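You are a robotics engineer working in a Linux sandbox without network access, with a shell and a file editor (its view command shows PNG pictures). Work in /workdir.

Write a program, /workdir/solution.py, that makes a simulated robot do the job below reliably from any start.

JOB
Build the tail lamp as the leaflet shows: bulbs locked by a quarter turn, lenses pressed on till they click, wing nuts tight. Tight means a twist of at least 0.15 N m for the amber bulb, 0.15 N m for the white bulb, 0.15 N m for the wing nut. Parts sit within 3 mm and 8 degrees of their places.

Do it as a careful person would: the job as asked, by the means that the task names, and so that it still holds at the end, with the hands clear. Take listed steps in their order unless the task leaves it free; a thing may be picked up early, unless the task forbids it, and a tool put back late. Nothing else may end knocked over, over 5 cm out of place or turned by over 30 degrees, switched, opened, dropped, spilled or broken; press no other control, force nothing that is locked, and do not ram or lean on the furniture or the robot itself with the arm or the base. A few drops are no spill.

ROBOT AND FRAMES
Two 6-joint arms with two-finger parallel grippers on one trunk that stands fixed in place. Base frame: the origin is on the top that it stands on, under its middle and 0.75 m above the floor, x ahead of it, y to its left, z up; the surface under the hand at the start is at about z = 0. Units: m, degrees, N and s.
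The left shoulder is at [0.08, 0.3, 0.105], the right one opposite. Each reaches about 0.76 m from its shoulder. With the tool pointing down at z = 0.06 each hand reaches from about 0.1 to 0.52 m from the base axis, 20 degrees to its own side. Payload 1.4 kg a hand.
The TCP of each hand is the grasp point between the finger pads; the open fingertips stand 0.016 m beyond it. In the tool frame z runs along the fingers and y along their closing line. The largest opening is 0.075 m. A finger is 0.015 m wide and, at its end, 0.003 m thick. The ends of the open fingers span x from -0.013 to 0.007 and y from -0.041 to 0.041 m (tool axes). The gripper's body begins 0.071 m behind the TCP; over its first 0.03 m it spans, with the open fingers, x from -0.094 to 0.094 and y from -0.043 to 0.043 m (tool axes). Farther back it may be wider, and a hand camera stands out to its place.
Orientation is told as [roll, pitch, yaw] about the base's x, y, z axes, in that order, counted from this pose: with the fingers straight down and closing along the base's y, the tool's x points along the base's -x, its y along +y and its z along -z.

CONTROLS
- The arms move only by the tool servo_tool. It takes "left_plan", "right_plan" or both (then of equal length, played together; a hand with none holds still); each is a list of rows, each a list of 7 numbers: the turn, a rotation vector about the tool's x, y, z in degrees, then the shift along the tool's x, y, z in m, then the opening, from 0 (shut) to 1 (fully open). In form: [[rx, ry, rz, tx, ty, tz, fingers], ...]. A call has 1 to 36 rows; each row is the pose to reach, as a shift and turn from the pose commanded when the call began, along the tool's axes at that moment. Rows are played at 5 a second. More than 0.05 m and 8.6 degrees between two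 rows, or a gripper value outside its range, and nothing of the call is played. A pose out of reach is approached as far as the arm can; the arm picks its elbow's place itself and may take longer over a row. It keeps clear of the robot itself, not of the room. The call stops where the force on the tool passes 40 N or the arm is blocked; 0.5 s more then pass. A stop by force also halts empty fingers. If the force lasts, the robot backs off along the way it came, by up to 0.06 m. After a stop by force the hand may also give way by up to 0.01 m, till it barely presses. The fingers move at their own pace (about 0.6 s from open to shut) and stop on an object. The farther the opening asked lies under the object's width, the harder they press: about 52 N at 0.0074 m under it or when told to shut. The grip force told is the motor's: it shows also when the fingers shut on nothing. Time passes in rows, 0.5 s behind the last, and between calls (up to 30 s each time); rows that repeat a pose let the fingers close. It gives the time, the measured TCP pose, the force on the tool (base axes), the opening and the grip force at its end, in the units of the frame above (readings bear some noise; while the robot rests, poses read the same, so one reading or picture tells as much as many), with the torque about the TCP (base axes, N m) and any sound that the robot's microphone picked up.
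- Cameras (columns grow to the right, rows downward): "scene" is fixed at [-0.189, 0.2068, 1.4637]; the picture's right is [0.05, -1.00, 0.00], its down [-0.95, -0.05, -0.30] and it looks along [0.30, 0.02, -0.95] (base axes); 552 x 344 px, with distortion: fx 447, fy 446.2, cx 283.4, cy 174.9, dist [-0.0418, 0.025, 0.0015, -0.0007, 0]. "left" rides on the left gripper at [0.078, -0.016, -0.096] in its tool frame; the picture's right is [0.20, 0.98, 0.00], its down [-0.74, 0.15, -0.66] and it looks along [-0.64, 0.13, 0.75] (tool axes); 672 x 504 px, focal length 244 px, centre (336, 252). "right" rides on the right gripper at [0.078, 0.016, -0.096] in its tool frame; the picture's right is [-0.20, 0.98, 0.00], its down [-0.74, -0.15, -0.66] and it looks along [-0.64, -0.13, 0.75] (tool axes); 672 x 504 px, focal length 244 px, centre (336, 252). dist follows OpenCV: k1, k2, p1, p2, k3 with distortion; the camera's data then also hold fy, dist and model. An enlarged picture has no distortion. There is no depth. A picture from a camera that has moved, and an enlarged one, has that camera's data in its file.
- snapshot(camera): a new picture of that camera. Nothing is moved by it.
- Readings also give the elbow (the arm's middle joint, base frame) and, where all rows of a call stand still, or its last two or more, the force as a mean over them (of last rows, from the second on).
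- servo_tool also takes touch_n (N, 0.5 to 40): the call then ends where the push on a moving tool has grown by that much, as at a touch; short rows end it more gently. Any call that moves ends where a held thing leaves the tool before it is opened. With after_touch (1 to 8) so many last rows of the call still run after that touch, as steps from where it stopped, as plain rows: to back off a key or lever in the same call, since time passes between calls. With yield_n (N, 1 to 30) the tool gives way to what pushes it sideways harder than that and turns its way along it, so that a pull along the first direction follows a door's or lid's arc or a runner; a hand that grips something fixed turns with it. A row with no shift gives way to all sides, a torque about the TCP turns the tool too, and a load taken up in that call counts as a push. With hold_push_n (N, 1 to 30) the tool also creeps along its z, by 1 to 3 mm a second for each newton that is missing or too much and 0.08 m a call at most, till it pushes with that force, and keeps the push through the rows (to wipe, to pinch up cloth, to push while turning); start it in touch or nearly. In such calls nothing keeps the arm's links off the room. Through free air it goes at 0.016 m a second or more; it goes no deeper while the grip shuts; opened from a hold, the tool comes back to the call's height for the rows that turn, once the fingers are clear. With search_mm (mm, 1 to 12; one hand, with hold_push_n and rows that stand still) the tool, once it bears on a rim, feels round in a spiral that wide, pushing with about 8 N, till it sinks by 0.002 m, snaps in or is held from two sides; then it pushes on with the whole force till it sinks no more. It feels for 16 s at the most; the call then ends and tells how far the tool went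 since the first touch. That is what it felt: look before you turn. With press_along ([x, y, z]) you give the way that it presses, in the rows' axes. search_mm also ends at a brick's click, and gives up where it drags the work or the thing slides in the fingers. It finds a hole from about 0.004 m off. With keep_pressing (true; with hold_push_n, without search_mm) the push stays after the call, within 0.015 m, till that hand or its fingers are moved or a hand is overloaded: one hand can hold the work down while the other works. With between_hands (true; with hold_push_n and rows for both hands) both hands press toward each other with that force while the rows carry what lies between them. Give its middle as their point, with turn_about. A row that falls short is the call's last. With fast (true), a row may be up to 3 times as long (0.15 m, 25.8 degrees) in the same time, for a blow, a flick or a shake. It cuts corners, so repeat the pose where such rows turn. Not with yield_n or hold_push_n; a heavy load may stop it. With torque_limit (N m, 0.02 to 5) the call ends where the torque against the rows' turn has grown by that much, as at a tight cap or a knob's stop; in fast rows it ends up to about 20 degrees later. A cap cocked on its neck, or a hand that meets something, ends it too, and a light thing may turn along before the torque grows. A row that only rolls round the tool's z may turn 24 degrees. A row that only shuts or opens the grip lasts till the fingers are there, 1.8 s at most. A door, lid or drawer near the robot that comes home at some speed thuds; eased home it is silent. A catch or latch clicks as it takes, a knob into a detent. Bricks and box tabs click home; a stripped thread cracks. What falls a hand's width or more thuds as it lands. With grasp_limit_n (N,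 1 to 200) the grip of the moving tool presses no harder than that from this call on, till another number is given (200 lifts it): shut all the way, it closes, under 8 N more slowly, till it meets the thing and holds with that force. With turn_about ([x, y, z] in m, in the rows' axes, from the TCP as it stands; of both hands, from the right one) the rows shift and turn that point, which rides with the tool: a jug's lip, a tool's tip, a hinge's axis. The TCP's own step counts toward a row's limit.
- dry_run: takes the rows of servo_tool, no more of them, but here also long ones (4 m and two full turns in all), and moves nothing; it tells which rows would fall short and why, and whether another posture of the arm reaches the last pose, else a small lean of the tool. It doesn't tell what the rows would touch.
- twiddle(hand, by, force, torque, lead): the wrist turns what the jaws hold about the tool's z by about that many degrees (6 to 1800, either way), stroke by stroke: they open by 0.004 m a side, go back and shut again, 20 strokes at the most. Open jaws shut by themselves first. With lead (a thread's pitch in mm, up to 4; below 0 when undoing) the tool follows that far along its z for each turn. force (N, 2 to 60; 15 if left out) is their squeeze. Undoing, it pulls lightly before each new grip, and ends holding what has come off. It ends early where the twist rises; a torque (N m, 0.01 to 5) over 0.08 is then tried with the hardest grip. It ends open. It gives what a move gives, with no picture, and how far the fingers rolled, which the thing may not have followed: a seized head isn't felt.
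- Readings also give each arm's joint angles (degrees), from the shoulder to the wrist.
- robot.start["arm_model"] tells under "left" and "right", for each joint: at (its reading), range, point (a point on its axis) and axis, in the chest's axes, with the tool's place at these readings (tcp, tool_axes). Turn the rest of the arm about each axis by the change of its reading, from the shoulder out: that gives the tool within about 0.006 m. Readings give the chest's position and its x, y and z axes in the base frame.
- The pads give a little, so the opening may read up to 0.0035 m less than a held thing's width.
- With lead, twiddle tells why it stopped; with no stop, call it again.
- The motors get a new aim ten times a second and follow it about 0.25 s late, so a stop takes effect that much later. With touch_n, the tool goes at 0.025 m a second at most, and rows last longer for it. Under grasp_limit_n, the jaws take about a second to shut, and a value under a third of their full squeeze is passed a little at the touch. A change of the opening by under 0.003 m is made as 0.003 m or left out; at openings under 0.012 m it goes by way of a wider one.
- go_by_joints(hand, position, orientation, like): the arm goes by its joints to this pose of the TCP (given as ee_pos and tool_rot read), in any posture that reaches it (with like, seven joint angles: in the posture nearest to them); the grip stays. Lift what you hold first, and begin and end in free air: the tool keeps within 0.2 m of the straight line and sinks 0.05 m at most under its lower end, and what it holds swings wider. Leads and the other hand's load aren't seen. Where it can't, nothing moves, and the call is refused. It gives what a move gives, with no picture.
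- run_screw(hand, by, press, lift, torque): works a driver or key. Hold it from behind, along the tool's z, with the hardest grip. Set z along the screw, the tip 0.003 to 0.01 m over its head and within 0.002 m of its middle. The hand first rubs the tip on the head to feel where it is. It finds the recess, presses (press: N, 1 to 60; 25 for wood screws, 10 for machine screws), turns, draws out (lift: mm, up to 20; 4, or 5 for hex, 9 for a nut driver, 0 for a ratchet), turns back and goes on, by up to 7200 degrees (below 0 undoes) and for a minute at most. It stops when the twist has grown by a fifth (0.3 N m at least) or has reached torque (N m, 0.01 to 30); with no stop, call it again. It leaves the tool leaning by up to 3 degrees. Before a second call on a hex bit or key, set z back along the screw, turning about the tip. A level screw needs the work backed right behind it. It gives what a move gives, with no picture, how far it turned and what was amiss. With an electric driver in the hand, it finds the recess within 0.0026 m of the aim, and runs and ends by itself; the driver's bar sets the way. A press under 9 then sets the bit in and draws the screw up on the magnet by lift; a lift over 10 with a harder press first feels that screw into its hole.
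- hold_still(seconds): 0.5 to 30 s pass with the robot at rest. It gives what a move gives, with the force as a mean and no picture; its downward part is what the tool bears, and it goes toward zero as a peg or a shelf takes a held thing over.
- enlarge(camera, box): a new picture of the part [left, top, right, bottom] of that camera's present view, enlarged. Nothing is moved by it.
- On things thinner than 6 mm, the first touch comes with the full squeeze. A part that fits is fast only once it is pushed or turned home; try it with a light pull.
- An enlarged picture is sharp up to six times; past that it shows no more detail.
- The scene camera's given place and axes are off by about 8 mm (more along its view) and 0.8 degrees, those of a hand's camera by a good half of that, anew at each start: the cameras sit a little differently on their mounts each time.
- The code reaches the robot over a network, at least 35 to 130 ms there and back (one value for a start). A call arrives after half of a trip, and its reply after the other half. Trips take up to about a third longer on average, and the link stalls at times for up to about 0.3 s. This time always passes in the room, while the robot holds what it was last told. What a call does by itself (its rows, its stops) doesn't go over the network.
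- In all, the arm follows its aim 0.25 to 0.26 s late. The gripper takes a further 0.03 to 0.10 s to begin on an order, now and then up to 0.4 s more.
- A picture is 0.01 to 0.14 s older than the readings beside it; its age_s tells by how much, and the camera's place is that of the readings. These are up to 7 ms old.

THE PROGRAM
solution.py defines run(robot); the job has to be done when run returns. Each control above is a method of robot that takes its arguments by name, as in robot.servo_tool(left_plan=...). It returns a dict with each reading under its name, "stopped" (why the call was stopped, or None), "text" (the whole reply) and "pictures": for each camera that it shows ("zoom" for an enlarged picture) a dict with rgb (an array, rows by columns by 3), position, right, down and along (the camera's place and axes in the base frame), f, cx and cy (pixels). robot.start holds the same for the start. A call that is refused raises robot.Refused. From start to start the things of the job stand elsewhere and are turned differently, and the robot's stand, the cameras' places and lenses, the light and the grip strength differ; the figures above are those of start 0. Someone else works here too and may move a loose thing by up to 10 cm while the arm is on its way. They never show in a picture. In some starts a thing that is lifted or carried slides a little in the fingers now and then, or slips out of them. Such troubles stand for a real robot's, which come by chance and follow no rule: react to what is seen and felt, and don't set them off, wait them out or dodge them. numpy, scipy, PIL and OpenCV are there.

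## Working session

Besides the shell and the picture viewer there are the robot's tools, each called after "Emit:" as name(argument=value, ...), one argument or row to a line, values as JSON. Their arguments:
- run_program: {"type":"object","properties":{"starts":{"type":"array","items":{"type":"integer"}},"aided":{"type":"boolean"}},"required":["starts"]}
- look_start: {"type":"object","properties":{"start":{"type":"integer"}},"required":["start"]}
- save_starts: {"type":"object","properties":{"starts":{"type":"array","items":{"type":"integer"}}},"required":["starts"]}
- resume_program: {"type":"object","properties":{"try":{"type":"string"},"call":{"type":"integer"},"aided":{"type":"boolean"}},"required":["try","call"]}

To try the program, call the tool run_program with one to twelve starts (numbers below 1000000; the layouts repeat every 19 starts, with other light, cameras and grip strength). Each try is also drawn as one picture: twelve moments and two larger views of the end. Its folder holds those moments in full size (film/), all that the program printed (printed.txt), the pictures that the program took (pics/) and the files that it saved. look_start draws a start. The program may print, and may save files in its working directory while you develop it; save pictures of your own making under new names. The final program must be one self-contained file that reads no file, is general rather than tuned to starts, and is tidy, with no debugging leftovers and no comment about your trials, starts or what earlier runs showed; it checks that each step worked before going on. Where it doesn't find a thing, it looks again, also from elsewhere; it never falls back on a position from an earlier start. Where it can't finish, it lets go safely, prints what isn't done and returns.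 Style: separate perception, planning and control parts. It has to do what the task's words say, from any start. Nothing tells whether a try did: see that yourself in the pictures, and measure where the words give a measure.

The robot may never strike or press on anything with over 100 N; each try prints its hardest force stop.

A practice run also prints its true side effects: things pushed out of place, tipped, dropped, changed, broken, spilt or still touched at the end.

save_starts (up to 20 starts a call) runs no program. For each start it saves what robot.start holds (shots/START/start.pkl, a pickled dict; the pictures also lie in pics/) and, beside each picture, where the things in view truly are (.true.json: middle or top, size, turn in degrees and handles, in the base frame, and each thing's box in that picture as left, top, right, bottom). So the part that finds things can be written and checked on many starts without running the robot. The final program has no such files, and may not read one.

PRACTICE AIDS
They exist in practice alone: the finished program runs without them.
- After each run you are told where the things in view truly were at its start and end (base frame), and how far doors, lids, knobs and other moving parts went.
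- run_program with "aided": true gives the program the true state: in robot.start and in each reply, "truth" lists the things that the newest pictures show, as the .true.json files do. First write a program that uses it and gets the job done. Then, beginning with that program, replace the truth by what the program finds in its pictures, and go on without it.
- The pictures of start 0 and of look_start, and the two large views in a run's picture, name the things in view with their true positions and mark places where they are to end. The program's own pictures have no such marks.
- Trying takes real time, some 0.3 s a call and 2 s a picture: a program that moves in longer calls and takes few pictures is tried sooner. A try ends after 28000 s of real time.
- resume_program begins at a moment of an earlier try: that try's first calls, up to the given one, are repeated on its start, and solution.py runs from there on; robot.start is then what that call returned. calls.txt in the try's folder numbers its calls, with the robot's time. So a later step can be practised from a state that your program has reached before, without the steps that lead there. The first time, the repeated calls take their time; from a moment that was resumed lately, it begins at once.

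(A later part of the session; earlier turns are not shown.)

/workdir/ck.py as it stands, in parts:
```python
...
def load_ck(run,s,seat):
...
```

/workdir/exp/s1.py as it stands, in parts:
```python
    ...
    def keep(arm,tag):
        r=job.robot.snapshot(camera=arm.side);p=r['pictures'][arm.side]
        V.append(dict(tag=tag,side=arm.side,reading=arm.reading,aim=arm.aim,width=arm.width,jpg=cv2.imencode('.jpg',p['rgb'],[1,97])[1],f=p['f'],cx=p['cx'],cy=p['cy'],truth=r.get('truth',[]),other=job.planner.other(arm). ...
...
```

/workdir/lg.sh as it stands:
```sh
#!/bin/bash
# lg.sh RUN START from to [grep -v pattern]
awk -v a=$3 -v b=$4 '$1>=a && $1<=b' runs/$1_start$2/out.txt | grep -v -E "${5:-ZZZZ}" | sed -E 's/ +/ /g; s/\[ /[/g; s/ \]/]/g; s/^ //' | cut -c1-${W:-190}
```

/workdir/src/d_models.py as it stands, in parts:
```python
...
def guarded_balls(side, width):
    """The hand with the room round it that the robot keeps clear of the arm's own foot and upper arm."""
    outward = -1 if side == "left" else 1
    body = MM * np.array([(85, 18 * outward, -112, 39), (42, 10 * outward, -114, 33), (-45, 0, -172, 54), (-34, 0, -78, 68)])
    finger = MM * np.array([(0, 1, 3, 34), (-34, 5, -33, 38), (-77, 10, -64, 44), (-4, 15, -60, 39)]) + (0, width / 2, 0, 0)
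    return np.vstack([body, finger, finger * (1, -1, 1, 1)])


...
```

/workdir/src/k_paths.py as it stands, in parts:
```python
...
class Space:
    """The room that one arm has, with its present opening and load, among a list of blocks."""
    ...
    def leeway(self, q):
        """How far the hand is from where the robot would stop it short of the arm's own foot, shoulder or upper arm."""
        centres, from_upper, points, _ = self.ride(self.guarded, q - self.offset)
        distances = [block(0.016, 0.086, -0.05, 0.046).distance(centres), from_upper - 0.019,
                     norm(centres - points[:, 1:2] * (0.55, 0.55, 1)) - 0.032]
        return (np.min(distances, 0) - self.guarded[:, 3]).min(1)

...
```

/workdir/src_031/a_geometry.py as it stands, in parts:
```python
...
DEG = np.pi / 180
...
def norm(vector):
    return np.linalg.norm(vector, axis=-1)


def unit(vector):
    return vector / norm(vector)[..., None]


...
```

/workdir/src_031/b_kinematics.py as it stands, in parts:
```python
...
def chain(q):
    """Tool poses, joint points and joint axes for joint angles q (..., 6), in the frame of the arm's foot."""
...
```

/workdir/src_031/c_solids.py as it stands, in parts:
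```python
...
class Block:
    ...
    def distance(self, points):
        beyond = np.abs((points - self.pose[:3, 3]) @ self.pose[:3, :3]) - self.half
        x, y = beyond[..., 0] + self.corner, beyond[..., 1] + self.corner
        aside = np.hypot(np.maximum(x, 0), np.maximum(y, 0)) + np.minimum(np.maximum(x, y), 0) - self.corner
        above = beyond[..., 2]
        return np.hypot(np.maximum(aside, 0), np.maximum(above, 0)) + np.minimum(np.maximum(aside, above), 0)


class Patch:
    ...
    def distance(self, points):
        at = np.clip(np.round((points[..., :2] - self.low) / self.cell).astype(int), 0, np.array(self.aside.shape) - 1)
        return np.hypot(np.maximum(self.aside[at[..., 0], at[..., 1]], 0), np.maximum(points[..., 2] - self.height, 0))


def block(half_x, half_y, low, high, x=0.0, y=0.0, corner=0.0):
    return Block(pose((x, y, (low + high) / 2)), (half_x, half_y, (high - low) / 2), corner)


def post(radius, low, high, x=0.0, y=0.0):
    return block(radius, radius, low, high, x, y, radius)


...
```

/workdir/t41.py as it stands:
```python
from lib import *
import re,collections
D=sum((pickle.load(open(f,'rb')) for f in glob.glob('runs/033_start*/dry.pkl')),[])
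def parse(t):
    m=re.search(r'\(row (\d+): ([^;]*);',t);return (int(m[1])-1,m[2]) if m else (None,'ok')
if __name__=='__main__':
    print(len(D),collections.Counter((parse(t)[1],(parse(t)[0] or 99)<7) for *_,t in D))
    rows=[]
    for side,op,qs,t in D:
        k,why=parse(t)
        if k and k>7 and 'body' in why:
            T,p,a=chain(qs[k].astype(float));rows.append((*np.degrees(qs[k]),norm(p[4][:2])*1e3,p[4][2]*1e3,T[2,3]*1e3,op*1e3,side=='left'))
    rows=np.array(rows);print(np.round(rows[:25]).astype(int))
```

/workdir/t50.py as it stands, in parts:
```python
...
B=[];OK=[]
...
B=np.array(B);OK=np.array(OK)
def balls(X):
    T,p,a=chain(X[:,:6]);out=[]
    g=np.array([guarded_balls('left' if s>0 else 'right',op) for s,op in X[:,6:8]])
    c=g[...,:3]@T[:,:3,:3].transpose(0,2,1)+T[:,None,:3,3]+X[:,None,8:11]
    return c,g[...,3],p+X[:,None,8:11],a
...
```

View /workdir/tmp/a.png

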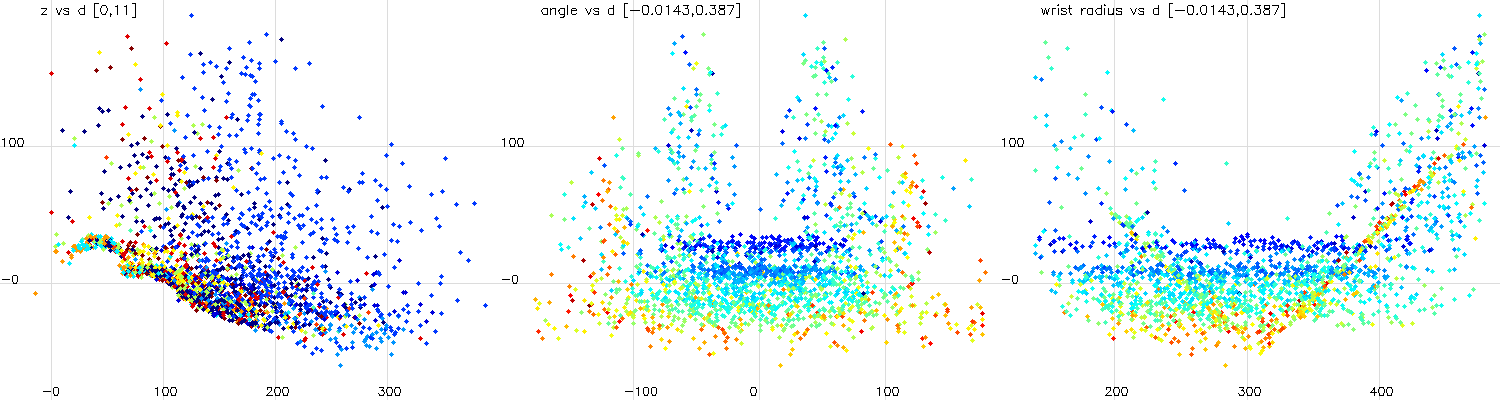

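```bash
cd /workdir && cat > t51.py <<'EOF'
from t50 import *
from scipy.optimize import least_squares
def parts(X):
    c,r,p,a=balls(X);sh=np.linspace(0,1,7)[:,None]
    fore=p[:,2:3]+sh*(p[:,3:4]-p[:,2:3]);upper=p[:,1:2]+sh[3:]*(p[:,2:3]-p[:,1:2])
    extra=np.concatenate([fore,upper,p[:,4:5],p[:,4:5]+.045*a[:,4:5]],1)
    own=np.array([Space.leeway(type('S',(),dict(guarded=guarded_balls('left' if x[6]>0 else 'right',x[7]),offset=0,ride=staticmethod(Space.ride)))(),x[None,:6])[0] for x in X])
    return np.concatenate([c,extra],1),r,own
def dists(x,P):
    c,r,own=P;R=np.c_[r,np.tile(np.r_[[x[8]]*6,x[9],[x[10]]*4,x[11],x[12]],(len(r),1))]
    A=np.array([x[2],0,x[3]]);U=unit(np.array([x[4],x[5],1]));s=np.maximum((c-A)@U,0)
    mast=norm(c-A-s[...,None]*U)-x[6]
    foot=post(x[0],-.05,x[1],x=x[7]).distance(c)
    return np.stack([mast,foot],-1)-R[...,None]
PB,PO=parts(B),parts(OK);keep=PB[2]>.008;print(keep.sum());PB=tuple(v[keep] for v in PB)
x=np.array([.03,.05,0,.05,-.3,0,.01,0,.06,.06,.06,.06,.06]);x0=x.copy()
for tau in(.003,.0005):
    def f(x):
        sm=lambda d:(lambda m:m-tau*np.log(np.exp(-(d-m[:,None,None])/tau).sum((1,2))))(d.min((1,2)))
        return np.r_[sm(dists(x,PB))/.003,np.minimum(sm(dists(x,PO)),0)/.003,(x-x0)/.1]
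    x=least_squares(f,x,loss='soft_l1',max_nfev=40).x;d=dists(x,PB);r=d.min((1,2))
    print(tau,np.percentile(r,[0,1,5,25,50,75,95,99,100])*1e3)
print(x*1e3);k=d.reshape(len(d),-1).argmin(1);print(np.bincount(k,minlength=d[0].size).reshape(d[0].shape).T)
Bk=B[keep]
for j in np.argsort(-r)[:14]: print(np.round(Bk[j,:6]/DEG),Bk[j,6:8],round(r[j]*1e3,1),divmod(k[j],2),np.round((chain(Bk[j,:6])[0][:3,3]+Bk[j,8:])*1e3))
EOF
python3 t51.py
```

```text
{'left': array([0.06, 0.3 , 0.  ]), 'right': array([ 0.06, -0.3 ,  0.  ])}
{'left': array([0.06, 0.3 , 0.  ]), 'right': array([ 0.06, -0.3 ,  0.  ])}
Counter({("the arm would meet the robot's body", False): 2076, ('ok', False): 213, ("the arm would meet the robot's body", True): 192, ('joint 6 at its end (1 is at the shoulder)', False): 135, ('joint 4 at its end (1 is at the shoulder)', False): 91, ('the arm would meet the other arm', False): 64, ("the arm can't take that pose from this posture", False): 23, ('joint 4, 6 at its end (1 is at the shoulder)', False): 3, ("the arm can't take that pose from this posture", True): 2, ('joint 4 at its end (1 is at the shoulder)', True): 1})
2009
0.003 [-74.5  -46.7  -12.88  -2.9    0.39   4.43  34.08  61.93 113.43]
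0.0005 [-74.52 -46.72 -13.13  -3.39  -0.03   3.91  33.78  61.6  112.9 ]
[  36.18   38.87   11.61   71.94 -394.3    -2.03   -1.08   -6.82   56.2    74.81  178.9    52.51   61.01]
[[242  34  27  23  76   4 117  63  85  10 125  60   0   0   0   0  34  18 161   0   0  14 252   2 151]
 [ 61   0   0   6 139  12  44  40 129  19  34  15   0   0   0   0   0   0   0   0   0   0   0   0  12]]
[  66.  -17.  132.   81.   12. -115.] [-1.    0.03] 112.9 (np.int64(10), np.int64(0)) [ 122. -173.   66.]
[-65.  -7. 157.  47.  43. 109.] [1.   0.07] 109.9 (np.int64(24), np.int64(1)) [244. 245.  22.]
[ 66.   8. 139.  68. -24. -27.] [-1.    0.07] 101.6 (np.int64(24), np.int64(1)) [ 173. -259.   38.]
[ 73.  24. 113. -10.  28.  -8.] [-1.    0.07] 74.6 (np.int64(21), np.int64(0)) [137. 190.  36.]
[ 76.  23. 104.  23.  41. -87.] [-1.    0.03] 73.3 (np.int64(22), np.int64(0)) [100. 174.  54.]
[-79.  22. 103.  14. -30.  24.] [1.   0.03] 72.2 (np.int64(22), np.int64(0)) [  87. -177.   61.]
[ 71.  27. 118. -10.  27.  83.] [-1.    0.03] 71.3 (np.int64(21), np.int64(0)) [105. 181.  28.]
[-84.  20. 111.   5. -17.  76.] [1.   0.03] 71.2 (np.int64(18), np.int64(0)) [ 108. -196.   56.]
[ 76.  24. 103.  11.  37. -83.] [-1.    0.03] 70.8 (np.int64(22), np.int64(0)) [118. 212.  73.]
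[ 75.  24. 102.   9.  39. -81.] [-1.    0.07] 70.4 (np.int64(22), np.int64(0)) [124. 222.  83.]
[-69.  30. 119. -18. -34. -84.] [1.   0.07] 70.3 (np.int64(21), np.int64(0)) [ 109. -180.   25.]
[ 67.  32. 110.  -5.  39.  67.] [-1.    0.07] 69.7 (np.int64(21), np.int64(0)) [118. 182.  32.]
[-81.  22. 112.  -6. -11.  24.] [1.   0.03] 69.3 (np.int64(22), np.int64(0)) [ 125. -201.   50.]
[ 76.  26.  97.  21.  44. -22.] [-1.    0.03] 65.5 (np.int64(22), np.int64(0)) [ 75. 174.  72.]
```

```bash
cd /workdir && cat > t52.py <<'EOF'
from t50 import *
from scipy.optimize import least_squares
def parts(X):
    c,r,p,a=balls(X);sh=np.linspace(0,1,7)[:,None]
    fore=p[:,2:3]+sh*(p[:,3:4]-p[:,2:3])
    extra=np.concatenate([fore,p[:,4:5],p[:,4:5]+.045*a[:,4:5]],1)
    own=np.array([Space.leeway(type('S',(),dict(guarded=guarded_balls('left' if x[6]>0 else 'right',x[7]),offset=0,ride=staticmethod(Space.ride)))(),x[None,:6])[0] for x in X])
    oth=block(0.016, 0.086, -0.05, 0.046).distance(np.concatenate([c,extra],1)-X[:,None,8:11]*(1,-1,1))
    return np.concatenate([c,extra],1),r,own,oth
def dists(x,P):
    c,r,own,oth=P;R=np.c_[r,np.tile(np.r_[[x[7]]*6,x[8],x[9],x[10]],(len(r),1))]
    A=np.array([x[2],0,x[3]]);U=unit(np.array([x[4],0,1]));s=np.maximum((c-A)@U,0)
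    mast=norm(c-A-s[...,None]*U)-x[5]
    foot=post(x[0],-.05,x[1],x=x[6]).distance(c)
    return np.stack([mast,foot,oth],-1)-R[...,None]
PB,PO=parts(B),parts(OK);keep=PB[2]>.012;print(keep.sum());PB=tuple(v[keep] for v in PB)
x=np.array([.03,.05,0,.05,-.3,.01,0,.06,.06,.06,.06]);x0=x.copy()
for tau in(.003,.0005):
    def f(x):
        sm=lambda d:(lambda m:m-tau*np.log(np.exp(-(d-m[:,None,None])/tau).sum((1,2))))(d.min((1,2)))
        return np.r_[sm(dists(x,PB))/.003,np.minimum(sm(dists(x,PO)),0)/.003,(x-x0)/.1]
    x=least_squares(f,x,loss='soft_l1',max_nfev=40).x;d=dists(x,PB);r=d.min((1,2))
    print(tau,np.percentile(r,[0,1,5,25,50,75,95,99,100])*1e3)
print(x*1e3);k=d.reshape(len(d),-1).argmin(1);print(np.bincount(k,minlength=d[0].size).reshape(d[0].shape).T)
Bk=B[keep]
for j in np.argsort(-r)[:14]: print(np.round(Bk[j,:6]/DEG),Bk[j,6:8],round(r[j]*1e3,1),k[j]//3,k[j]%3,np.round((chain(Bk[j,:6])[0][:3,3]+Bk[j,8:])*1e3))
EOF
python3 t52.py | tail -22
```

```text
Counter({("the arm would meet the robot's body", False): 2076, ('ok', False): 213, ("the arm would meet the robot's body", True): 192, ('joint 6 at its end (1 is at the shoulder)', False): 135, ('joint 4 at its end (1 is at the shoulder)', False): 91, ('the arm would meet the other arm', False): 64, ("the arm can't take that pose from this posture", False): 23, ('joint 4, 6 at its end (1 is at the shoulder)', False): 3, ("the arm can't take that pose from this posture", True): 2, ('joint 4 at its end (1 is at the shoulder)', True): 1})
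1998
0.003 [-39.09 -10.24  -6.17  -2.25   0.66   3.79   9.72  16.99 112.89]
0.0005 [-40.31 -10.49  -6.63  -2.69   0.2    3.3    9.09  16.42 112.02]
[  33.96   38.2     9.37   69.48 -394.55    1.39   -4.54   52.63   74.7    53.01   61.03]
[[253  29  27  21  81   4 121  64  91  10 131  63   0   0   1  38  55   7 155   3 147]
 [ 44   0   0   8 139   9  39  31 130  18  34  13   0   0   0   0   0   0   0   0  10]
 [ 10   0   0   2  62  20  19   9  58  16  17   6   0   0   0   0   0   0   0   0   3]]
[  66.  -17.  132.   81.   12. -115.] [-1.    0.03] 112.0 10 0 [ 122. -173.   66.]
[-65.  -7. 157.  47.  43. 109.] [1.   0.07] 110.7 20 1 [244. 245.  22.]
[-90. -32. 143.  62. -38.  85.] [1.   0.03] 62.0 4 1 [ -6. 142.  68.]
[-98.  24.  68.  70. -15.  79.] [1.   0.03] 49.0 10 0 [  -6. -137.  159.]
[ 79.   9. 126.  85.  -3. -99.] [-1.    0.07] 48.8 10 1 [ 137. -179.   48.]
[  73.   16.  104.   63.   38. -109.] [-1.    0.03] 33.7 4 1 [93. 45. 60.]
[-82. -38. 159.  23. -11.  94.] [1.   0.07] 33.0 6 0 [104.  59.  42.]
[-108.  -11.  136.   77.   24.   67.] [1.   0.07] 32.2 20 0 [125. 160.  86.]
[-89. -36. 143.  47. -25.  85.] [1.   0.03] 31.3 4 1 [33. 81. 85.]
[ 90. -39. 139.  36.  11. -85.] [-1.    0.07] 30.8 10 0 [ 69. -28. 145.]
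[102.  38.  54.  61.  29. -70.] [-1.    0.07] 30.4 15 0 [-96. 204. 144.]
[-80. -18. 148.  17.  -5.  97.] [1.   0.07] 26.3 6 0 [141.   4.  47.]
[ 97.  34.  77.  37.  45. -70.] [-1.    0.03] 26.2 0 2 [-89. 209.  97.]
[  74.  -23.  140.   60.   36. -103.] [-1.    0.07] 23.9 8 1 [  49. -105.   57.]
```

```bash
cd /workdir
W=200 ./lg.sh 036 50 1192 1293 'fit housing|ST (come|push|back)|settle|review|next_move' | cut -c1-170 | tail -48
```

```text
1278 1888.9 fit wing_nut 103 0.26 [-2.89 -33.46 -19. 5.61 0.76 -4.58]
1278 1888.9 fit wing_nut 127 0.26 [23.61 9.46 -1.7 1.5 -0.9 1.89]
1278 1888.9 fit wing_nut 123 0.28 [-20.23 -18.36 -10.88 1.32 -0.55 -3.77]
1278 1888.9 fit wing_nut 115 0.28 [-18.48 -10.81 12.92 3.07 -0.18 -4.03]
1278 1888.9 fit wing_nut 118 0.36 [16.82 8.32 5.87 0.41 0.23 1.7]
1278 1888.9 fit wing_nut 110 0.38 [-14.75 -21.2 6.15 1.54 -2. -3.26]
1278 1888.9 fit wing_nut 118 0.57 [30.64 9.93 18.75 0.8 -0.65 1.61]
1278 1888.9 fit wing_nut 104 0.62 [9.45 4.34 4.39 0.15 0.82 2.1]
1278 1888.9 inspect right wing nut[0 -126 50] 0.003 -> [10.7 -5.7 109. -0.6 -123.8 43.2]
1278 1888.9 >> examine HOP wing nut[0 -125 52] left g1 final=True cost 0.8 to [-0. -0. -90. 0. -126. 43.] q [-54. 45. 56. 75. -3. 17.]
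1283 1903.4 fit wing_nut 28 0.5 [0. 0. -9.95 -0.93 5.77 0.]
1284 1903.4 fit wing_nut 125 0.31 [0. 0.01 0.37 -1.69 4.95 -0.24]
1284 1903.4 >> search wing nut .
1288 1910.7 fit wing_nut 19 0.21 [0. 0. -0.43 -1.06 -0.26 0.]
1288 1910.7 fit wing_nut 16 0.12 [0. 0. -0.37 -0.14 0.98 0.]
1288 1910.7 fit wing_nut 18 0.33 [0. 0. -0.14 -0.82 -3.02 0.]
1288 1910.7 fit wing_nut 22 0.41 [0. 0. 0.86 1.59 0.11 0.]
1288 1910.7 fit wing_nut 0 0.0 [0. 0. 0. 0. 0. 0.]
1288 1910.7 fit wing_nut 0 0.0 [0. 0. 0. 0. 0. 0.]
1288 1910.7 fit wing_nut 0 0.0 [0. 0. 0. 0. 0. 0.]
1288 1910.7 look_for wing nut (. .) . -> None
1290 1913.7 fit wing_nut 20 0.15 [0. 0. 25.5 3.39 -2.23 0.]
1290 1913.7 fit wing_nut 19 0.32 [0. 0. 5.96 2. 0.45 0.]
1290 1913.7 fit wing_nut 16 0.19 [0. 0. -11.3 -1.03 -0.16 0.]
1290 1913.7 fit wing_nut 34 0.18 [0. 0. 9.17 1.99 -3.75 0.]
1290 1913.7 fit wing_nut 31 0.35 [0. 0. -10.91 1.65 0.21 0.]
1290 1913.7 fit wing_nut 19 0.26 [0. 0. 6.03 -1.13 -1.64 0.]
1290 1913.7 fit wing_nut 0 0.0 [0. 0. 0. 0. 0. 0.]
1290 1913.7 fit wing_nut 0 0.0 [0. 0. 0. 0. 0. 0.]
1290 1913.7 fit wing_nut 0 0.0 [0. 0. 0. 0. 0. 0.]
1290 1913.7 fit wing_nut 0 0.0 [0. 0. 0. 0. 0. 0.]
1290 1913.7 look_for wing nut (. . .) . -> None
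1292 1919.6 fit wing_nut 22 0.14 [0. 0. -5.35 -0.38 0.25 0.]
1292 1919.6 fit wing_nut 20 0.15 [0. 0. 25.5 3.39 -2.23 0.]
1292 1919.6 fit wing_nut 19 0.32 [0. 0. 5.96 2. 0.45 0.]
1292 1919.6 fit wing_nut 16 0.19 [0. 0. -11.3 -1.03 -0.16 0.]
1292 1919.6 fit wing_nut 34 0.18 [0. 0. 9.17 1.99 -3.75 0.]
1292 1919.6 fit wing_nut 31 0.35 [0. 0. -10.91 1.65 0.21 0.]
1292 1919.6 fit wing_nut 19 0.26 [0. 0. 6.03 -1.13 -1.64 0.]
1292 1919.6 fit wing_nut 0 0.0 [0. 0. 0. 0. 0. 0.]
1292 1919.6 fit wing_nut 0 0.0 [0. 0. 0. 0. 0. 0.]
1292 1919.6 fit wing_nut 0 0.0 [0. 0. 0. 0. 0. 0.]
1292 1919.6 look_for wing nut (. . . .) . -> None
1292 1919.6 search -> False
1292 1919.6 !! examine the wing nut was not seen clearly
1292 1919.6 >> recover wing nut y-0.126
1293 1921.8 back_off left -> None
1293 1921.8 >> search_everywhere wing nut
```

```bash
cd /workdir && W=200 ./lg.sh 036 50 1225 1272 'fit housing|review|next_move|settle' | sed -E 's/slack \[[^]]*\] //' | cut -c1-170 | tail -36; python3 show.py 036 50 3 0.66 1240-1284
```

```text
1229 1825.1 sink right 0.005 . -> 0.001634
1229 1825.1 ST sink r tcp [-118.4 -153.8 25.7] w 30.6 F [0. -1.3 4.2] T [-0.09 0.09 0.05] load [18.7 11. 60.1 -115.8 -156.3 2.3]
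1232 1829.2 put_down right [19.9 11.5 59.2 -115.7 -156.5 2.5] -> None
1232 1829.2 ST put_down r tcp [-116.9 -153.6 60.1] w 46.6 F [-0.6 -0.2 -4.] T [0.1 0.02 -0.03]
1232 1829.2 >> examine HOP wing nut[-114 -157 9] right g0 final=True cost 0.6 to [0. 0. -60. 0. -126. 43.] q [57. 13. 116. 52. 1. -2.]
1234 1833.2 fit wing_nut 27 0.85 [0. 0. -24. -4.17 6.37 0.]
1235 1833.2 fit wing_nut 121 0.68 [0.02 -0.02 0.03 0.38 -0.7 -0.07]
1235 1833.2 >> perform HOP wing nut[-118 -152 9] right g0 final=True cost 0.6 to [0. 0. -60. 0. -126. 43.] q [55. 13. 116. 52. 1. 19.] wing nut y-0.126
1238 1837.8 fit wing_nut 115 0.75 [-0.03 0.03 -0.62 0.36 0.05 -0.84]
1240 1841.1 come_down right wing nut[-118 -152 9] [56.6 -170.9 -0. -118.7 -152.1 19.] 0.026 -> None
1240 1841.1 ST come_down r tcp [-118.5 -151.6 19.1] w 26.5 F [-0.5 3. 2.5] T [-0.07 0.04 0.02]
1241 1843.0 close_on right wing nut[-118 -152 9] . 25 -> None
1241 1843.0 ST close_on r tcp [-118.3 -151.7 18.8] w 11.9 F [-0.9 1.4 2.1] T [-0.05 -0.04 0.05]
1245 1849.4 fit wing_nut 102 0.74 [-0.11 0.08 0.21 0.78 0.16 -0.07]
1245 1849.4 fit wing_nut 103 0.74 [-2.96 -1.63 0.34 1.4 -1.22 -1.86]
1249 1852.7 fit wing_nut 90 0.68 [-0.07 0.05 0.23 0.78 0.08 -0.08]
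1249 1852.7 fit wing_nut 89 0.82 [-0.78 -0.3 0.28 1.55 -1.44 -1.94]
1252 1854.0 fit wing_nut 86 0.59 [-0.12 0.04 0.14 0.78 0.14 -0.07]
1252 1854.0 fit wing_nut 85 0.75 [-0.74 -0.25 0.2 1.56 -1.4 -1.95]
1256 1856.6 fit wing_nut 88 0.72 [-0.07 -0.02 0.1 0.04 -0.02 -0.08]
1256 1856.6 fit wing_nut 89 0.72 [-0.26 -0.12 0.09 0.25 -0.48 -0.7]
1257 1858.0 line_up right wing nut y-0.126 [0. 0. -60. 0. -126. 45.] -> None
1257 1858.0 ST line_up r tcp [-1.3 -124.3 68.] w 11.9 F [1.5 3. 0.8] T [0.05 -0.02 0.] load [1. 0. -60. 0.7 -125.7 47.1]
1258 1860.2 sink right 0.007 . -> 0.004795
1258 1860.2 ST sink r tcp [-1.7 -124.6 63.2] w 11.9 F [-1.4 0. 3.2] T [-0.09 0. -0.01] load [0.3 0.4 -60.1 0. -126.1 42.3]
1259 1861.3 push right 3 . 0.4 -> None
1259 1861.3 ST push r tcp [-1.6 -124.7 62.8] w 11.9 F [-2.6 -1. 4.7] T [-0.12 0.01 -0.03] load [0.3 0.4 -60.1 0.1 -126.2 41.9]
1259 1861.3 goes_in right wing nut y-0.126 -> True
1259 1861.3 ST goes_in r tcp [-1.6 -124.7 62.8] w 11.9 F [-2.6 -1. 4.7] T [-0.12 0.01 -0.03] load [0.3 0.4 -60.1 0.1 -126.2 41.9]
1262 1866.0 >> fasten wing nut[0 -126 50] wing nut y-0.126
1266 1873.8 fit wing_nut 101 0.42 [0. 0. 0.08 1.05 0.23 -0.29]
1266 1873.8 measure_heading right wing nut[0 -126 50] -> 0
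1271 1881.8 !! close_on the fingers closed to 2 mm on the wing nut
1271 1881.8 !! stroke the fingers closed to 2 mm on the wing nut
1271 1881.8 !! fasten the fingers closed to 2 mm on the wing nut
1271 1881.8 >> recover wing nut y-0.126
14
```

View /workdir/tmp/a.png

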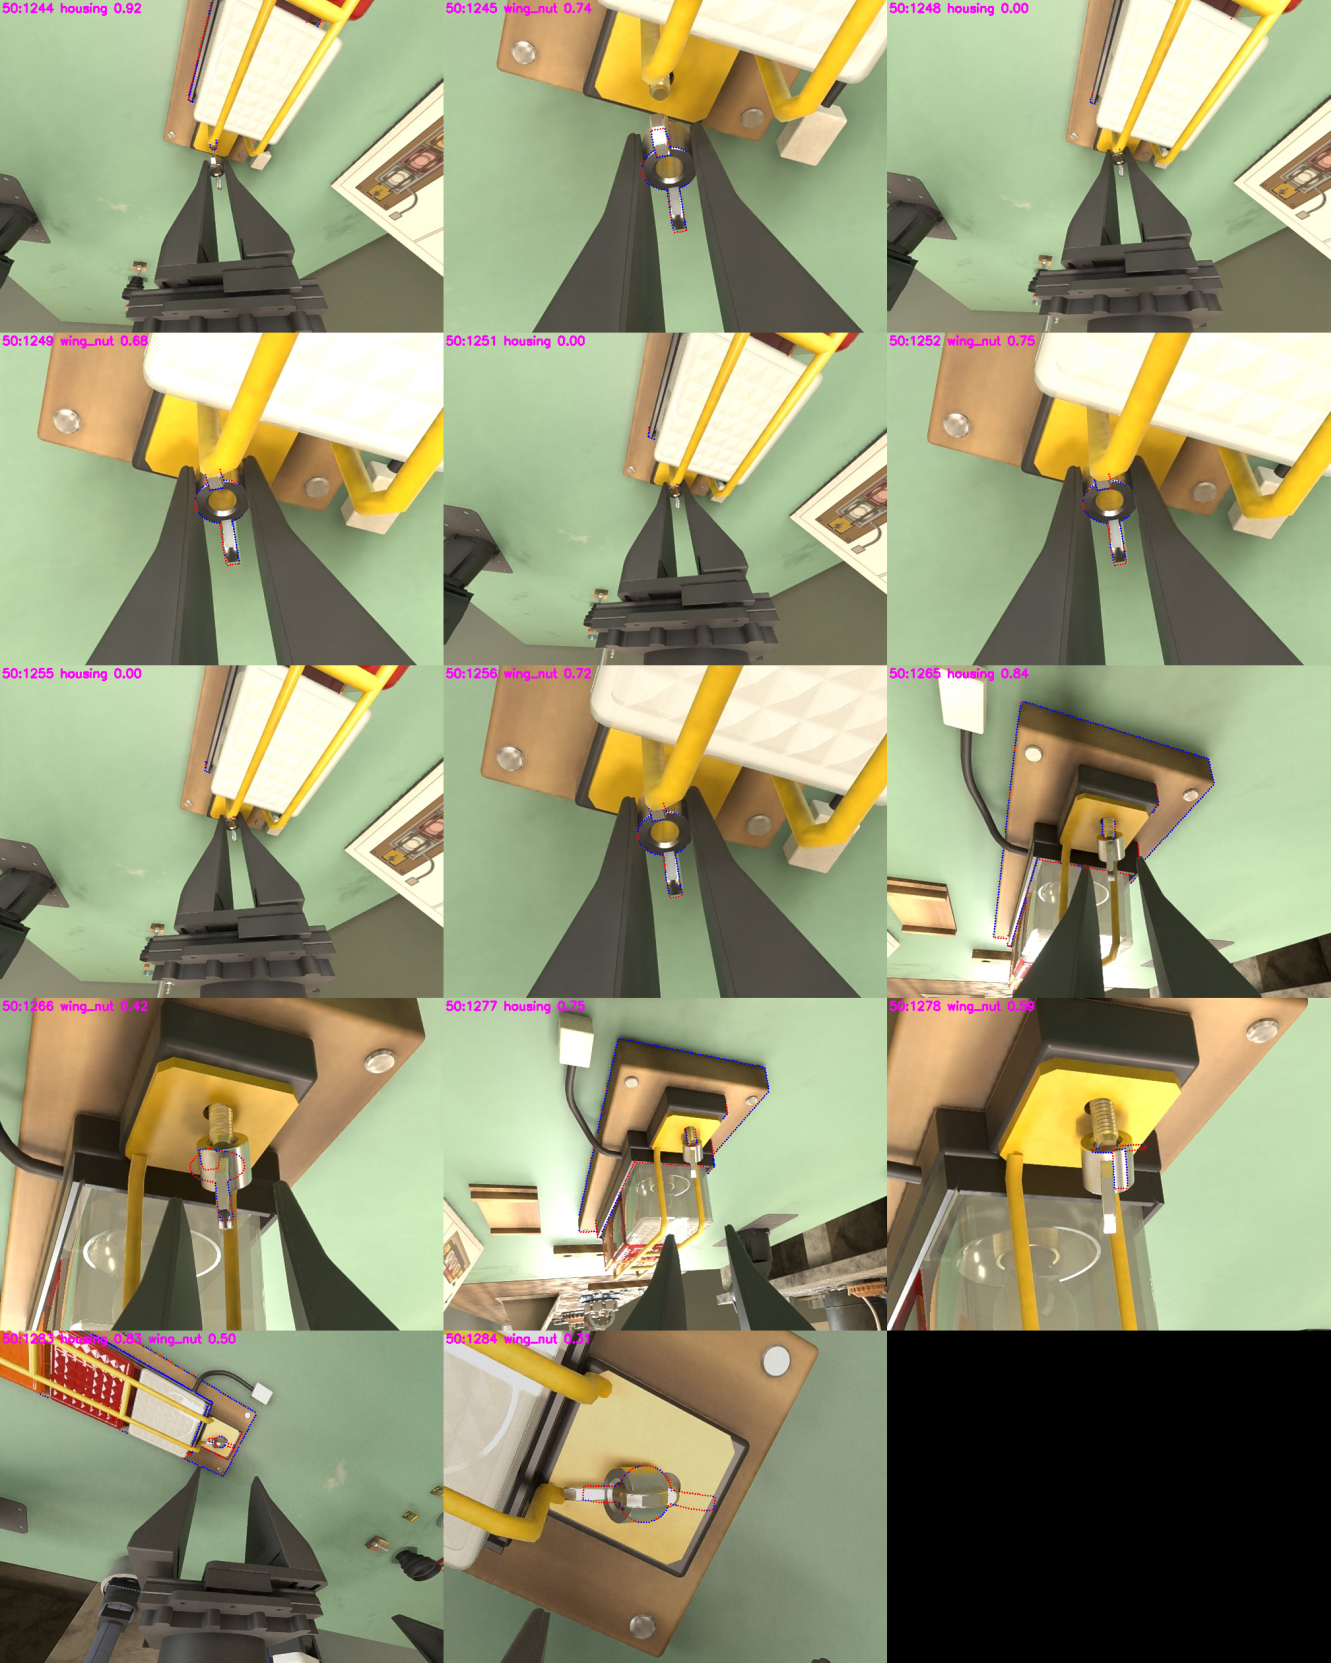

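```bash
cd /workdir && cat src/e_outline.py; sed -n 1,58p src/c_solids.py
```

```text
# ======================================================================================
# Perception: fitting the outlines of solids to pictures
# ======================================================================================

def shade(rgb):
    """Colour measures whose differences hardly depend on exposure or colour cast."""
    log = np.log(np.asarray(rgb, np.float32) + 12)
    return np.stack([2 * (log[..., 0] - log[..., 1]), log[..., 2] - log[..., 1], 0.35 * log[..., 1]], -1)


SHADES = shade(list(COLOURS.values()))
MODEL_ERROR = 0.05 * MM


class View:
    """A picture, the pose of its camera (x right, y down, z along) and the gripper's solids in it."""

    def __init__(self, picture, camera, gripper=()):
        self.rgb = np.asarray(picture["rgb"], np.uint8)
        self.focal = picture["f"]
        self.centre = np.array([picture["cx"], picture["cy"]], float) - 0.5
        self.size = np.array(self.rgb.shape[1::-1])
        self.pose = camera
        self.gripper = gripper

    def project(self, points):
        """Pixels and depths of points."""
        local = (points - self.pose[:3, 3]) @ self.pose[:3, :3]
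        return local[..., :2] / np.maximum(local[..., 2:], 0.005) * self.focal + self.centre, local[..., 2]

    def rays(self, pixels):
        """Directions of pixels, scaled to a depth of one."""
        slope = (np.asarray(pixels, float) - self.centre) / self.focal
        return slope @ self.pose[:3, :2].T + self.pose[:3, 2]

    def on_level(self, pixels, height=0.0):
        rays = self.rays(pixels)
        return self.pose[:3, 3] + rays * ((height - self.pose[2, 3]) / np.minimum(rays[..., 2:], -1e-3))

    def contains(self, pixels, margin=0):
        return ((pixels >= margin) & (pixels <= self.size - 1 - margin)).all(-1)

    def near_things(self):
        return [(self.pose @ T, solids) for T, solids in self.gripper]

    def cast(self, pixels, scene):
        """Depth, material and place in the scene's list of what each pixel shows first."""
        rays, origin = self.rays(pixels), self.pose[:3, 3]
        down = rays[:, 2] < -0.05
        depth = np.where(down, -origin[2] / np.minimum(rays[:, 2], -0.05), 10.0)
        material = np.where(down, MATERIAL["table"], MATERIAL["unknown"])
        owner = np.full(len(rays), -1)
        square = (rays * rays).sum(1)
        for index, (T, solids) in enumerate(scene):
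            start, local = (origin - T[:3, 3]) @ T[:3, :3], rays @ T[:3, :3]
            for solid in solids:
                to = solid.centre - start
                near = np.flatnonzero(to @ to - (local @ to) ** 2 / square < solid.radius ** 2)
                if len(near):
                    found = solid.depth_along(start, local[near])
                    first = found < depth[near] + (owner[near] < 0) * 0.02
                    hit = near[first]
                    depth[hit], material[hit], owner[hit] = found[first], solid.material, index
        return depth, material, owner

    def paint(self, image, T, solid, value, grow):
        """Writes a value into the pixels that a solid covers, and some more round them."""
        points = apply(T, solid.points)
        depth = self.project(points)[1] - 0.015
        front, behind = depth > 0, depth <= 0
        if front.any():
            share = depth[front, None] / (depth[front, None] - depth[behind])
            cuts = points[front, None] + share[..., None] * (points[behind] - points[front, None])
            pixels = self.project(np.vstack([points[front], cuts.reshape(-1, 3)]))[0]
            hull = np.round(cv2.convexHull(pixels.astype(np.float32))).astype(np.int32)
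            cv2.fillConvexPoly(image, hull, value)
            cv2.polylines(image, [hull], True, value, 2 * grow - 1)

    def cover(self, scene, grow):
        mask = np.zeros(self.rgb.shape[:2], np.uint8)
        for T, solids in scene:
            for solid in solids:
                self.paint(mask, T, solid, 1, grow)
        return mask > 0

    def sample(self, pixels):
        at = np.float32(pixels)
        return np.float32(cv2.remap(self.rgb, at[..., 0], at[..., 1], cv2.INTER_LINEAR, borderMode=cv2.BORDER_REPLICATE))


class Outline:
    """Points on the visible outline of a body, with the change of colour expected across each."""

    MARGIN = 1.5

    def __init__(self, view, T, solids, scene, spacing):
        self.view = view
        pieces = [self.round_solid(view, T, solid, index, spacing) for index, solid in enumerate(solids)
                  if solid.traced]
        table = np.vstack([np.zeros((0, 13))] + pieces)
        table = table[view.contains(table[:, 3:5], 4)]
        everything = [(T, solids)] + list(scene) + view.near_things()
        across = self.MARGIN * table[:, 5:7]
        depth, material, owner = (found.reshape(2, -1) for found in view.cast(
            np.vstack([table[:, 3:5] - across, table[:, 3:5] + across]), everything))
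        contrast = SHADES[material[1]] - SHADES[material[0]]
        rim = np.array([isinstance(solid, Rim) for solid in solids])[table[:, 9].astype(int)]
        silhouette = ((owner[0] == 0) & (material[0] == table[:, 8]) & (depth[0] > table[:, 7] - 0.012)
                      & (depth[1] > table[:, 7] + np.where(owner[1] == 0, 0.0025, -0.004))
                      & ((norm(contrast) > 0.15) | np.isin(material[1], VARIED)))
        unhidden = ((owner == 0) & np.isin(material, VARIED)) | (depth > table[:, 7] - 0.004)
        keep = np.where(rim, unhidden.all(0), silhouette)
        table, contrast = table[keep], contrast[keep]
        self.points, self.pixels, self.normals, self.depths = table[:, :3], table[:, 3:5], table[:, 5:7], table[:, 7]
        self.solid, self.corners, self.share = table[:, 9].astype(int), table[:, 10:12].astype(int), table[:, 12]
        self.change = (contrast / np.maximum(norm(contrast), 0.15)[:, None] ** 2).astype(np.float32)
        self.varied = (rim | np.isin(material, VARIED).any(0))[keep]

    @staticmethod
    def round_solid(view, T, solid, index, spacing):
        points = apply(T, solid.points)
        pixels, depth = view.project(points)
        if depth.min() < 0.01 or (pixels.max(0) < 0).any() or (pixels.min(0) > view.size).any():
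            return np.zeros((0, 13))
        start = cv2.convexHull(pixels.astype(np.float32), returnPoints=False)[:, 0]
        end = np.roll(start, -1)
        edge = pixels[end] - pixels[start]
        length = np.maximum(norm(edge), 1e-6)
        run = np.r_[0, np.cumsum(length)]
        along = np.arange(spacing / 2, run[-1], spacing)
        on = np.searchsorted(run, along) - 1
        if isinstance(solid, Rim):
            shown = ((solid.faces @ T[:3, :3].T * unit(view.pose[:3, 3] - points)).sum(1) > 0.05)[start[on]]
            along, on = along[shown], on[shown]
        a, b, share = start[on], end[on], (along - run[on]) / length[on]
        at = pixels[a] + share[:, None] * edge[on]
        share = share * depth[a] / (share * depth[a] + (1 - share) * depth[b])
        return np.c_[points[a] + share[:, None] * (points[b] - points[a]), at,
                     edge[on][:, ::-1] * (1, -1) / length[on, None], depth[a] + share * (depth[b] - depth[a]),
                     np.tile((solid.material, index), (len(on), 1)), a, b, share]

    def pull(self):
        """Pixels that each point moves outward per metre that it is shifted along x, y and z."""
        view = self.view
        inward = -(self.normals * (self.pixels - view.centre)).sum(1) / view.focal
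        return np.c_[self.normals, inward] @ view.pose[:3, :3].T * (view.focal / self.depths)[:, None]

    def jacobian(self, pivot):
        pull = self.pull()
        return np.c_[np.cross(self.points - pivot, pull), pull]

    def profiles(self, reach):
        """Across each point: how well the colour changes as expected, and how sharp an edge there is.

        Beside metal, print or something unknown, any edge will do.
        """
        width = 2 * reach + 1
        steps = np.arange(-reach - 2, reach + 3)
        pixels = self.pixels[:, None] + steps[None, :, None] * self.normals[:, None]
        along = 1.5 * self.normals[:, None, ::-1] * (1, -1)
        rgb = sum(self.view.sample(pixels + k * along) for k in (-1, 0, 1)) / 3

        def rise(values):
            return (values[:, 3:3 + width] - values[:, 1:1 + width] + values[:, 4:] - values[:, :width]) / 2

        match = np.where(self.varied[:, None], (norm(rise(np.log(rgb + 12))) - 0.06) / 0.4,
                         rise(np.einsum("nsc,nc->ns", shade(rgb), self.change)))
        return np.clip(match, 0, 1), norm(rgb[:, 3:3 + width] - rgb[:, 1:1 + width])

    def edges(self, reach):
        """How far outside each point the picture has its edge, and how far that edge can be trusted."""
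        match, sharp = self.profiles(reach)
        steps, rows = np.arange(-reach, reach + 1), np.arange(len(match))
        best = np.clip((match * np.sqrt(sharp) * np.exp(-0.5 * (steps / reach) ** 2)).argmax(1), 2, 2 * reach - 2)
        best += np.stack([sharp[rows, best + k] for k in (-1, 0, 1)], 1).argmax(1) - 1
        before, peak, after = (sharp[rows, best + k] for k in (-1, 0, 1))
        between = np.clip(0.5 * (before - after) / np.minimum(before - 2 * peak + after, -1e-3), -1, 1)
        found = match[rows, best]
        return steps[best] + between, np.clip(2.5 * found, 0, 1) * (found > 0.15)


@dataclass
class Fit:
    """A fitted pose, the step that led to it and what the pictures tell about that step."""
    pose: np.ndarray
    step: np.ndarray
    information: np.ndarray = field(default_factory=lambda: np.zeros((6, 6)))
    count: int = 0
    score: float = 0.0


def coarse_shift(match, jacobian, reach, spread, random):
    """The parameters that lay the outline on most matching edges, by a narrowing random search."""
    mean, covariance = np.zeros(jacobian.shape[1]), np.eye(jacobian.shape[1]) * spread ** 2
    rows = np.arange(len(match))
    for draws, blur in ((1200, 4), (300, 3), (300, 2), (300, 1.5), (300, 1), (300, 1)):
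        soft = cv2.GaussianBlur(match, (0, 0), sigmaX=blur * reach / 30 + 0.3, sigmaY=1e-3)
        soft = np.pad(soft, ((0, 0), (1, 1)))
        trials = random.multivariate_normal(mean, covariance, draws)
        trials[0] = mean
        at = np.clip(np.round(trials @ jacobian.T).astype(int) + reach + 1, 0, 2 * reach + 2)
        best = trials[np.argsort(-soft[rows, at].sum(1))[:25]]
        mean, covariance = best.mean(0), np.atleast_2d(np.cov(best.T)) * 1.5 + np.eye(len(mean)) * spread ** 2 * 1e-4
    return best[0]


def freedom(turn, shift, axes=np.eye(3)):
    """The steps (6 x n) that a fit may take: how far it may turn about and shift along the given axes."""
    sizes = np.r_[np.broadcast_to(turn, 3), np.broadcast_to(shift, 3)]
    return (np.kron(np.eye(2), axes) * sizes)[:, sizes > 0]


def fit_outline(views, T, solids, scene, steps, pivot=None, reaches=None, tries=3):
    """Moves a body from the pose T, within the given steps about the pivot, till its outline fits the views."""
    best = None
    for seed in range(tries):
        fit = fit_once(views, T, solids, scene, steps, pivot, reaches, np.random.default_rng(seed))
        best = fit if best is None or fit.score > best.score else best
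        if best.score > 0.75:
            break
    return best


def fit_once(views, T, solids, scene, steps, pivot, reaches, random):
    pivot = T[:3, 3] if pivot is None else pivot
    x = np.zeros(steps.shape[1])

    def moved():
        return nudged(pose(pivot), steps @ x) @ pose(-pivot) @ T

    def trace(spacing):
        return [outline for outline in (Outline(view, moved(), solids, scene, spacing) for view in views)
                if len(outline.points)]

    if reaches is None:
        doubt = np.hstack([1] + [norm(outline.jacobian(pivot) @ steps) for outline in trace(12)])
        widest = min(2.5 * np.percentile(doubt, 80), 80)
        reaches = [int(widest / 2 ** k) for k in range(4) if widest / 2 ** k >= 9] + [6, 4, 4]
    for reach in reaches:
        outlines = trace(7 if reach > 8 else 4)
        if sum(len(outline.points) for outline in outlines) < 8:
            return Fit(moved(), steps @ x)
        full = np.vstack([outline.jacobian(pivot + (steps @ x)[3:]) for outline in outlines])
        J = full @ steps
        if reach > 8:
            match = np.vstack([outline.profiles(reach)[0] / (1 + outline.varied[:, None]) for outline in outlines])
            match = match.astype(np.float32)
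            x += coarse_shift(match, J, reach, reach / reaches[0], random)
            continue
        offset, trust = np.hstack([outline.edges(reach) for outline in outlines])
        swell = np.hstack([0.2 + MODEL_ERROR * outline.view.focal / outline.depths for outline in outlines])
        J, full, change = np.c_[J, swell], np.c_[full, swell], np.zeros(len(x) + 1)
        for scale in (2.5, 1.5, 1.0, 1.0):
            weight = trust / (1 + ((offset - J @ change) / scale) ** 2) ** 2 / np.sqrt(1 + len(trust) / 20)
            change = np.linalg.solve((J.T * weight) @ J + np.eye(len(change)), (J.T * weight) @ offset - np.r_[x, 0])
        x += change[:-1]
    good = (trust > 0.3) & (np.abs(offset - J @ change) < 1.5)
    known = (full.T * weight) @ full
    known = known[:6, :6] - np.outer(known[6, :6], known[6, :6]) / (known[6, 6] + 1)
    return Fit(moved(), steps @ x, known, len(good), good.mean())


# ======================================================================================
# Solids: convex pieces for the pictures, blocks and balls for keeping clear
# ======================================================================================

COLOURS = {
    "table": (125, 160, 125), "wood": (175, 130, 85), "dark": (72, 66, 66), "brass": (125, 100, 40),
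    "yellow": (235, 190, 50), "white": (230, 225, 210), "amber": (230, 125, 25), "red": (160, 25, 25),
    "rubber": (175, 172, 165), "steel": (190, 185, 175), "finger": (58, 56, 54), "paper": (235, 222, 200),
    "frosted": (160, 180, 155), "unknown": (128, 128, 128),
}
MATERIAL = {name: index for index, name in enumerate(COLOURS)}
VARIED = [MATERIAL[name] for name in ("brass", "steel", "paper", "unknown")]


class Solid:
    """The convex hull of some points. Only the outlines of traced solids are sought in pictures."""

    def __init__(self, points, material, traced=True):
        hull = ConvexHull(points)
        self.points = np.asarray(points, float)
        self.planes = np.unique(np.round(hull.equations, 6), axis=0).astype(np.float32)
        self.centre = (self.points.min(0) + self.points.max(0)) / 2
        self.radius = norm(self.points - self.centre).max()
        self.material, self.traced = MATERIAL[material], traced

    def depth_along(self, origin, rays):
        """Where each ray enters the solid, in lengths of the ray; infinite for a miss."""
        height = self.planes[:, :3] @ origin + self.planes[:, 3]
        slope = rays @ self.planes[:, :3].T
        at = -height / np.where(np.abs(slope) < 1e-9, 1e-9, slope)
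        enter = np.where(slope <= -1e-9, at, -np.inf).max(1)
        leave = np.where(slope > -1e-9, at, np.inf).min(1)
        return np.where((enter < leave) & (enter > 0), enter, np.inf)


class Rim:
    """A round edge of a shiny part. It hides nothing, and shows where its face (outward, upward) is toward the eye."""

    radius, material, traced = 0.0, MATERIAL["steel"], True

    def __init__(self, radius, height, face=(0, 1), y=0.0):
        self.points = lathe([(radius, height)], y=y, sides=48)
        self.centre = self.points.mean(0)
        self.faces = face[0] * unit(self.points - self.centre) + face[1] * EZ


def prism(outline, low, high):
    return np.array([(x, y, z) for z in (low, high) for x, y in outline])


def slab(half_x, half_y, low, high, x=0.0, y=0.0, corner=0.0):
    turns = np.array([0, 30, 60, 90] if corner else [0]) * DEG
    return prism([(x + i * (half_x - corner + corner * np.cos(a)), y + j * (half_y - corner + corner * np.sin(a)))
                  for i in (-1, 1) for j in (-1, 1) for a in turns], low, high)
```

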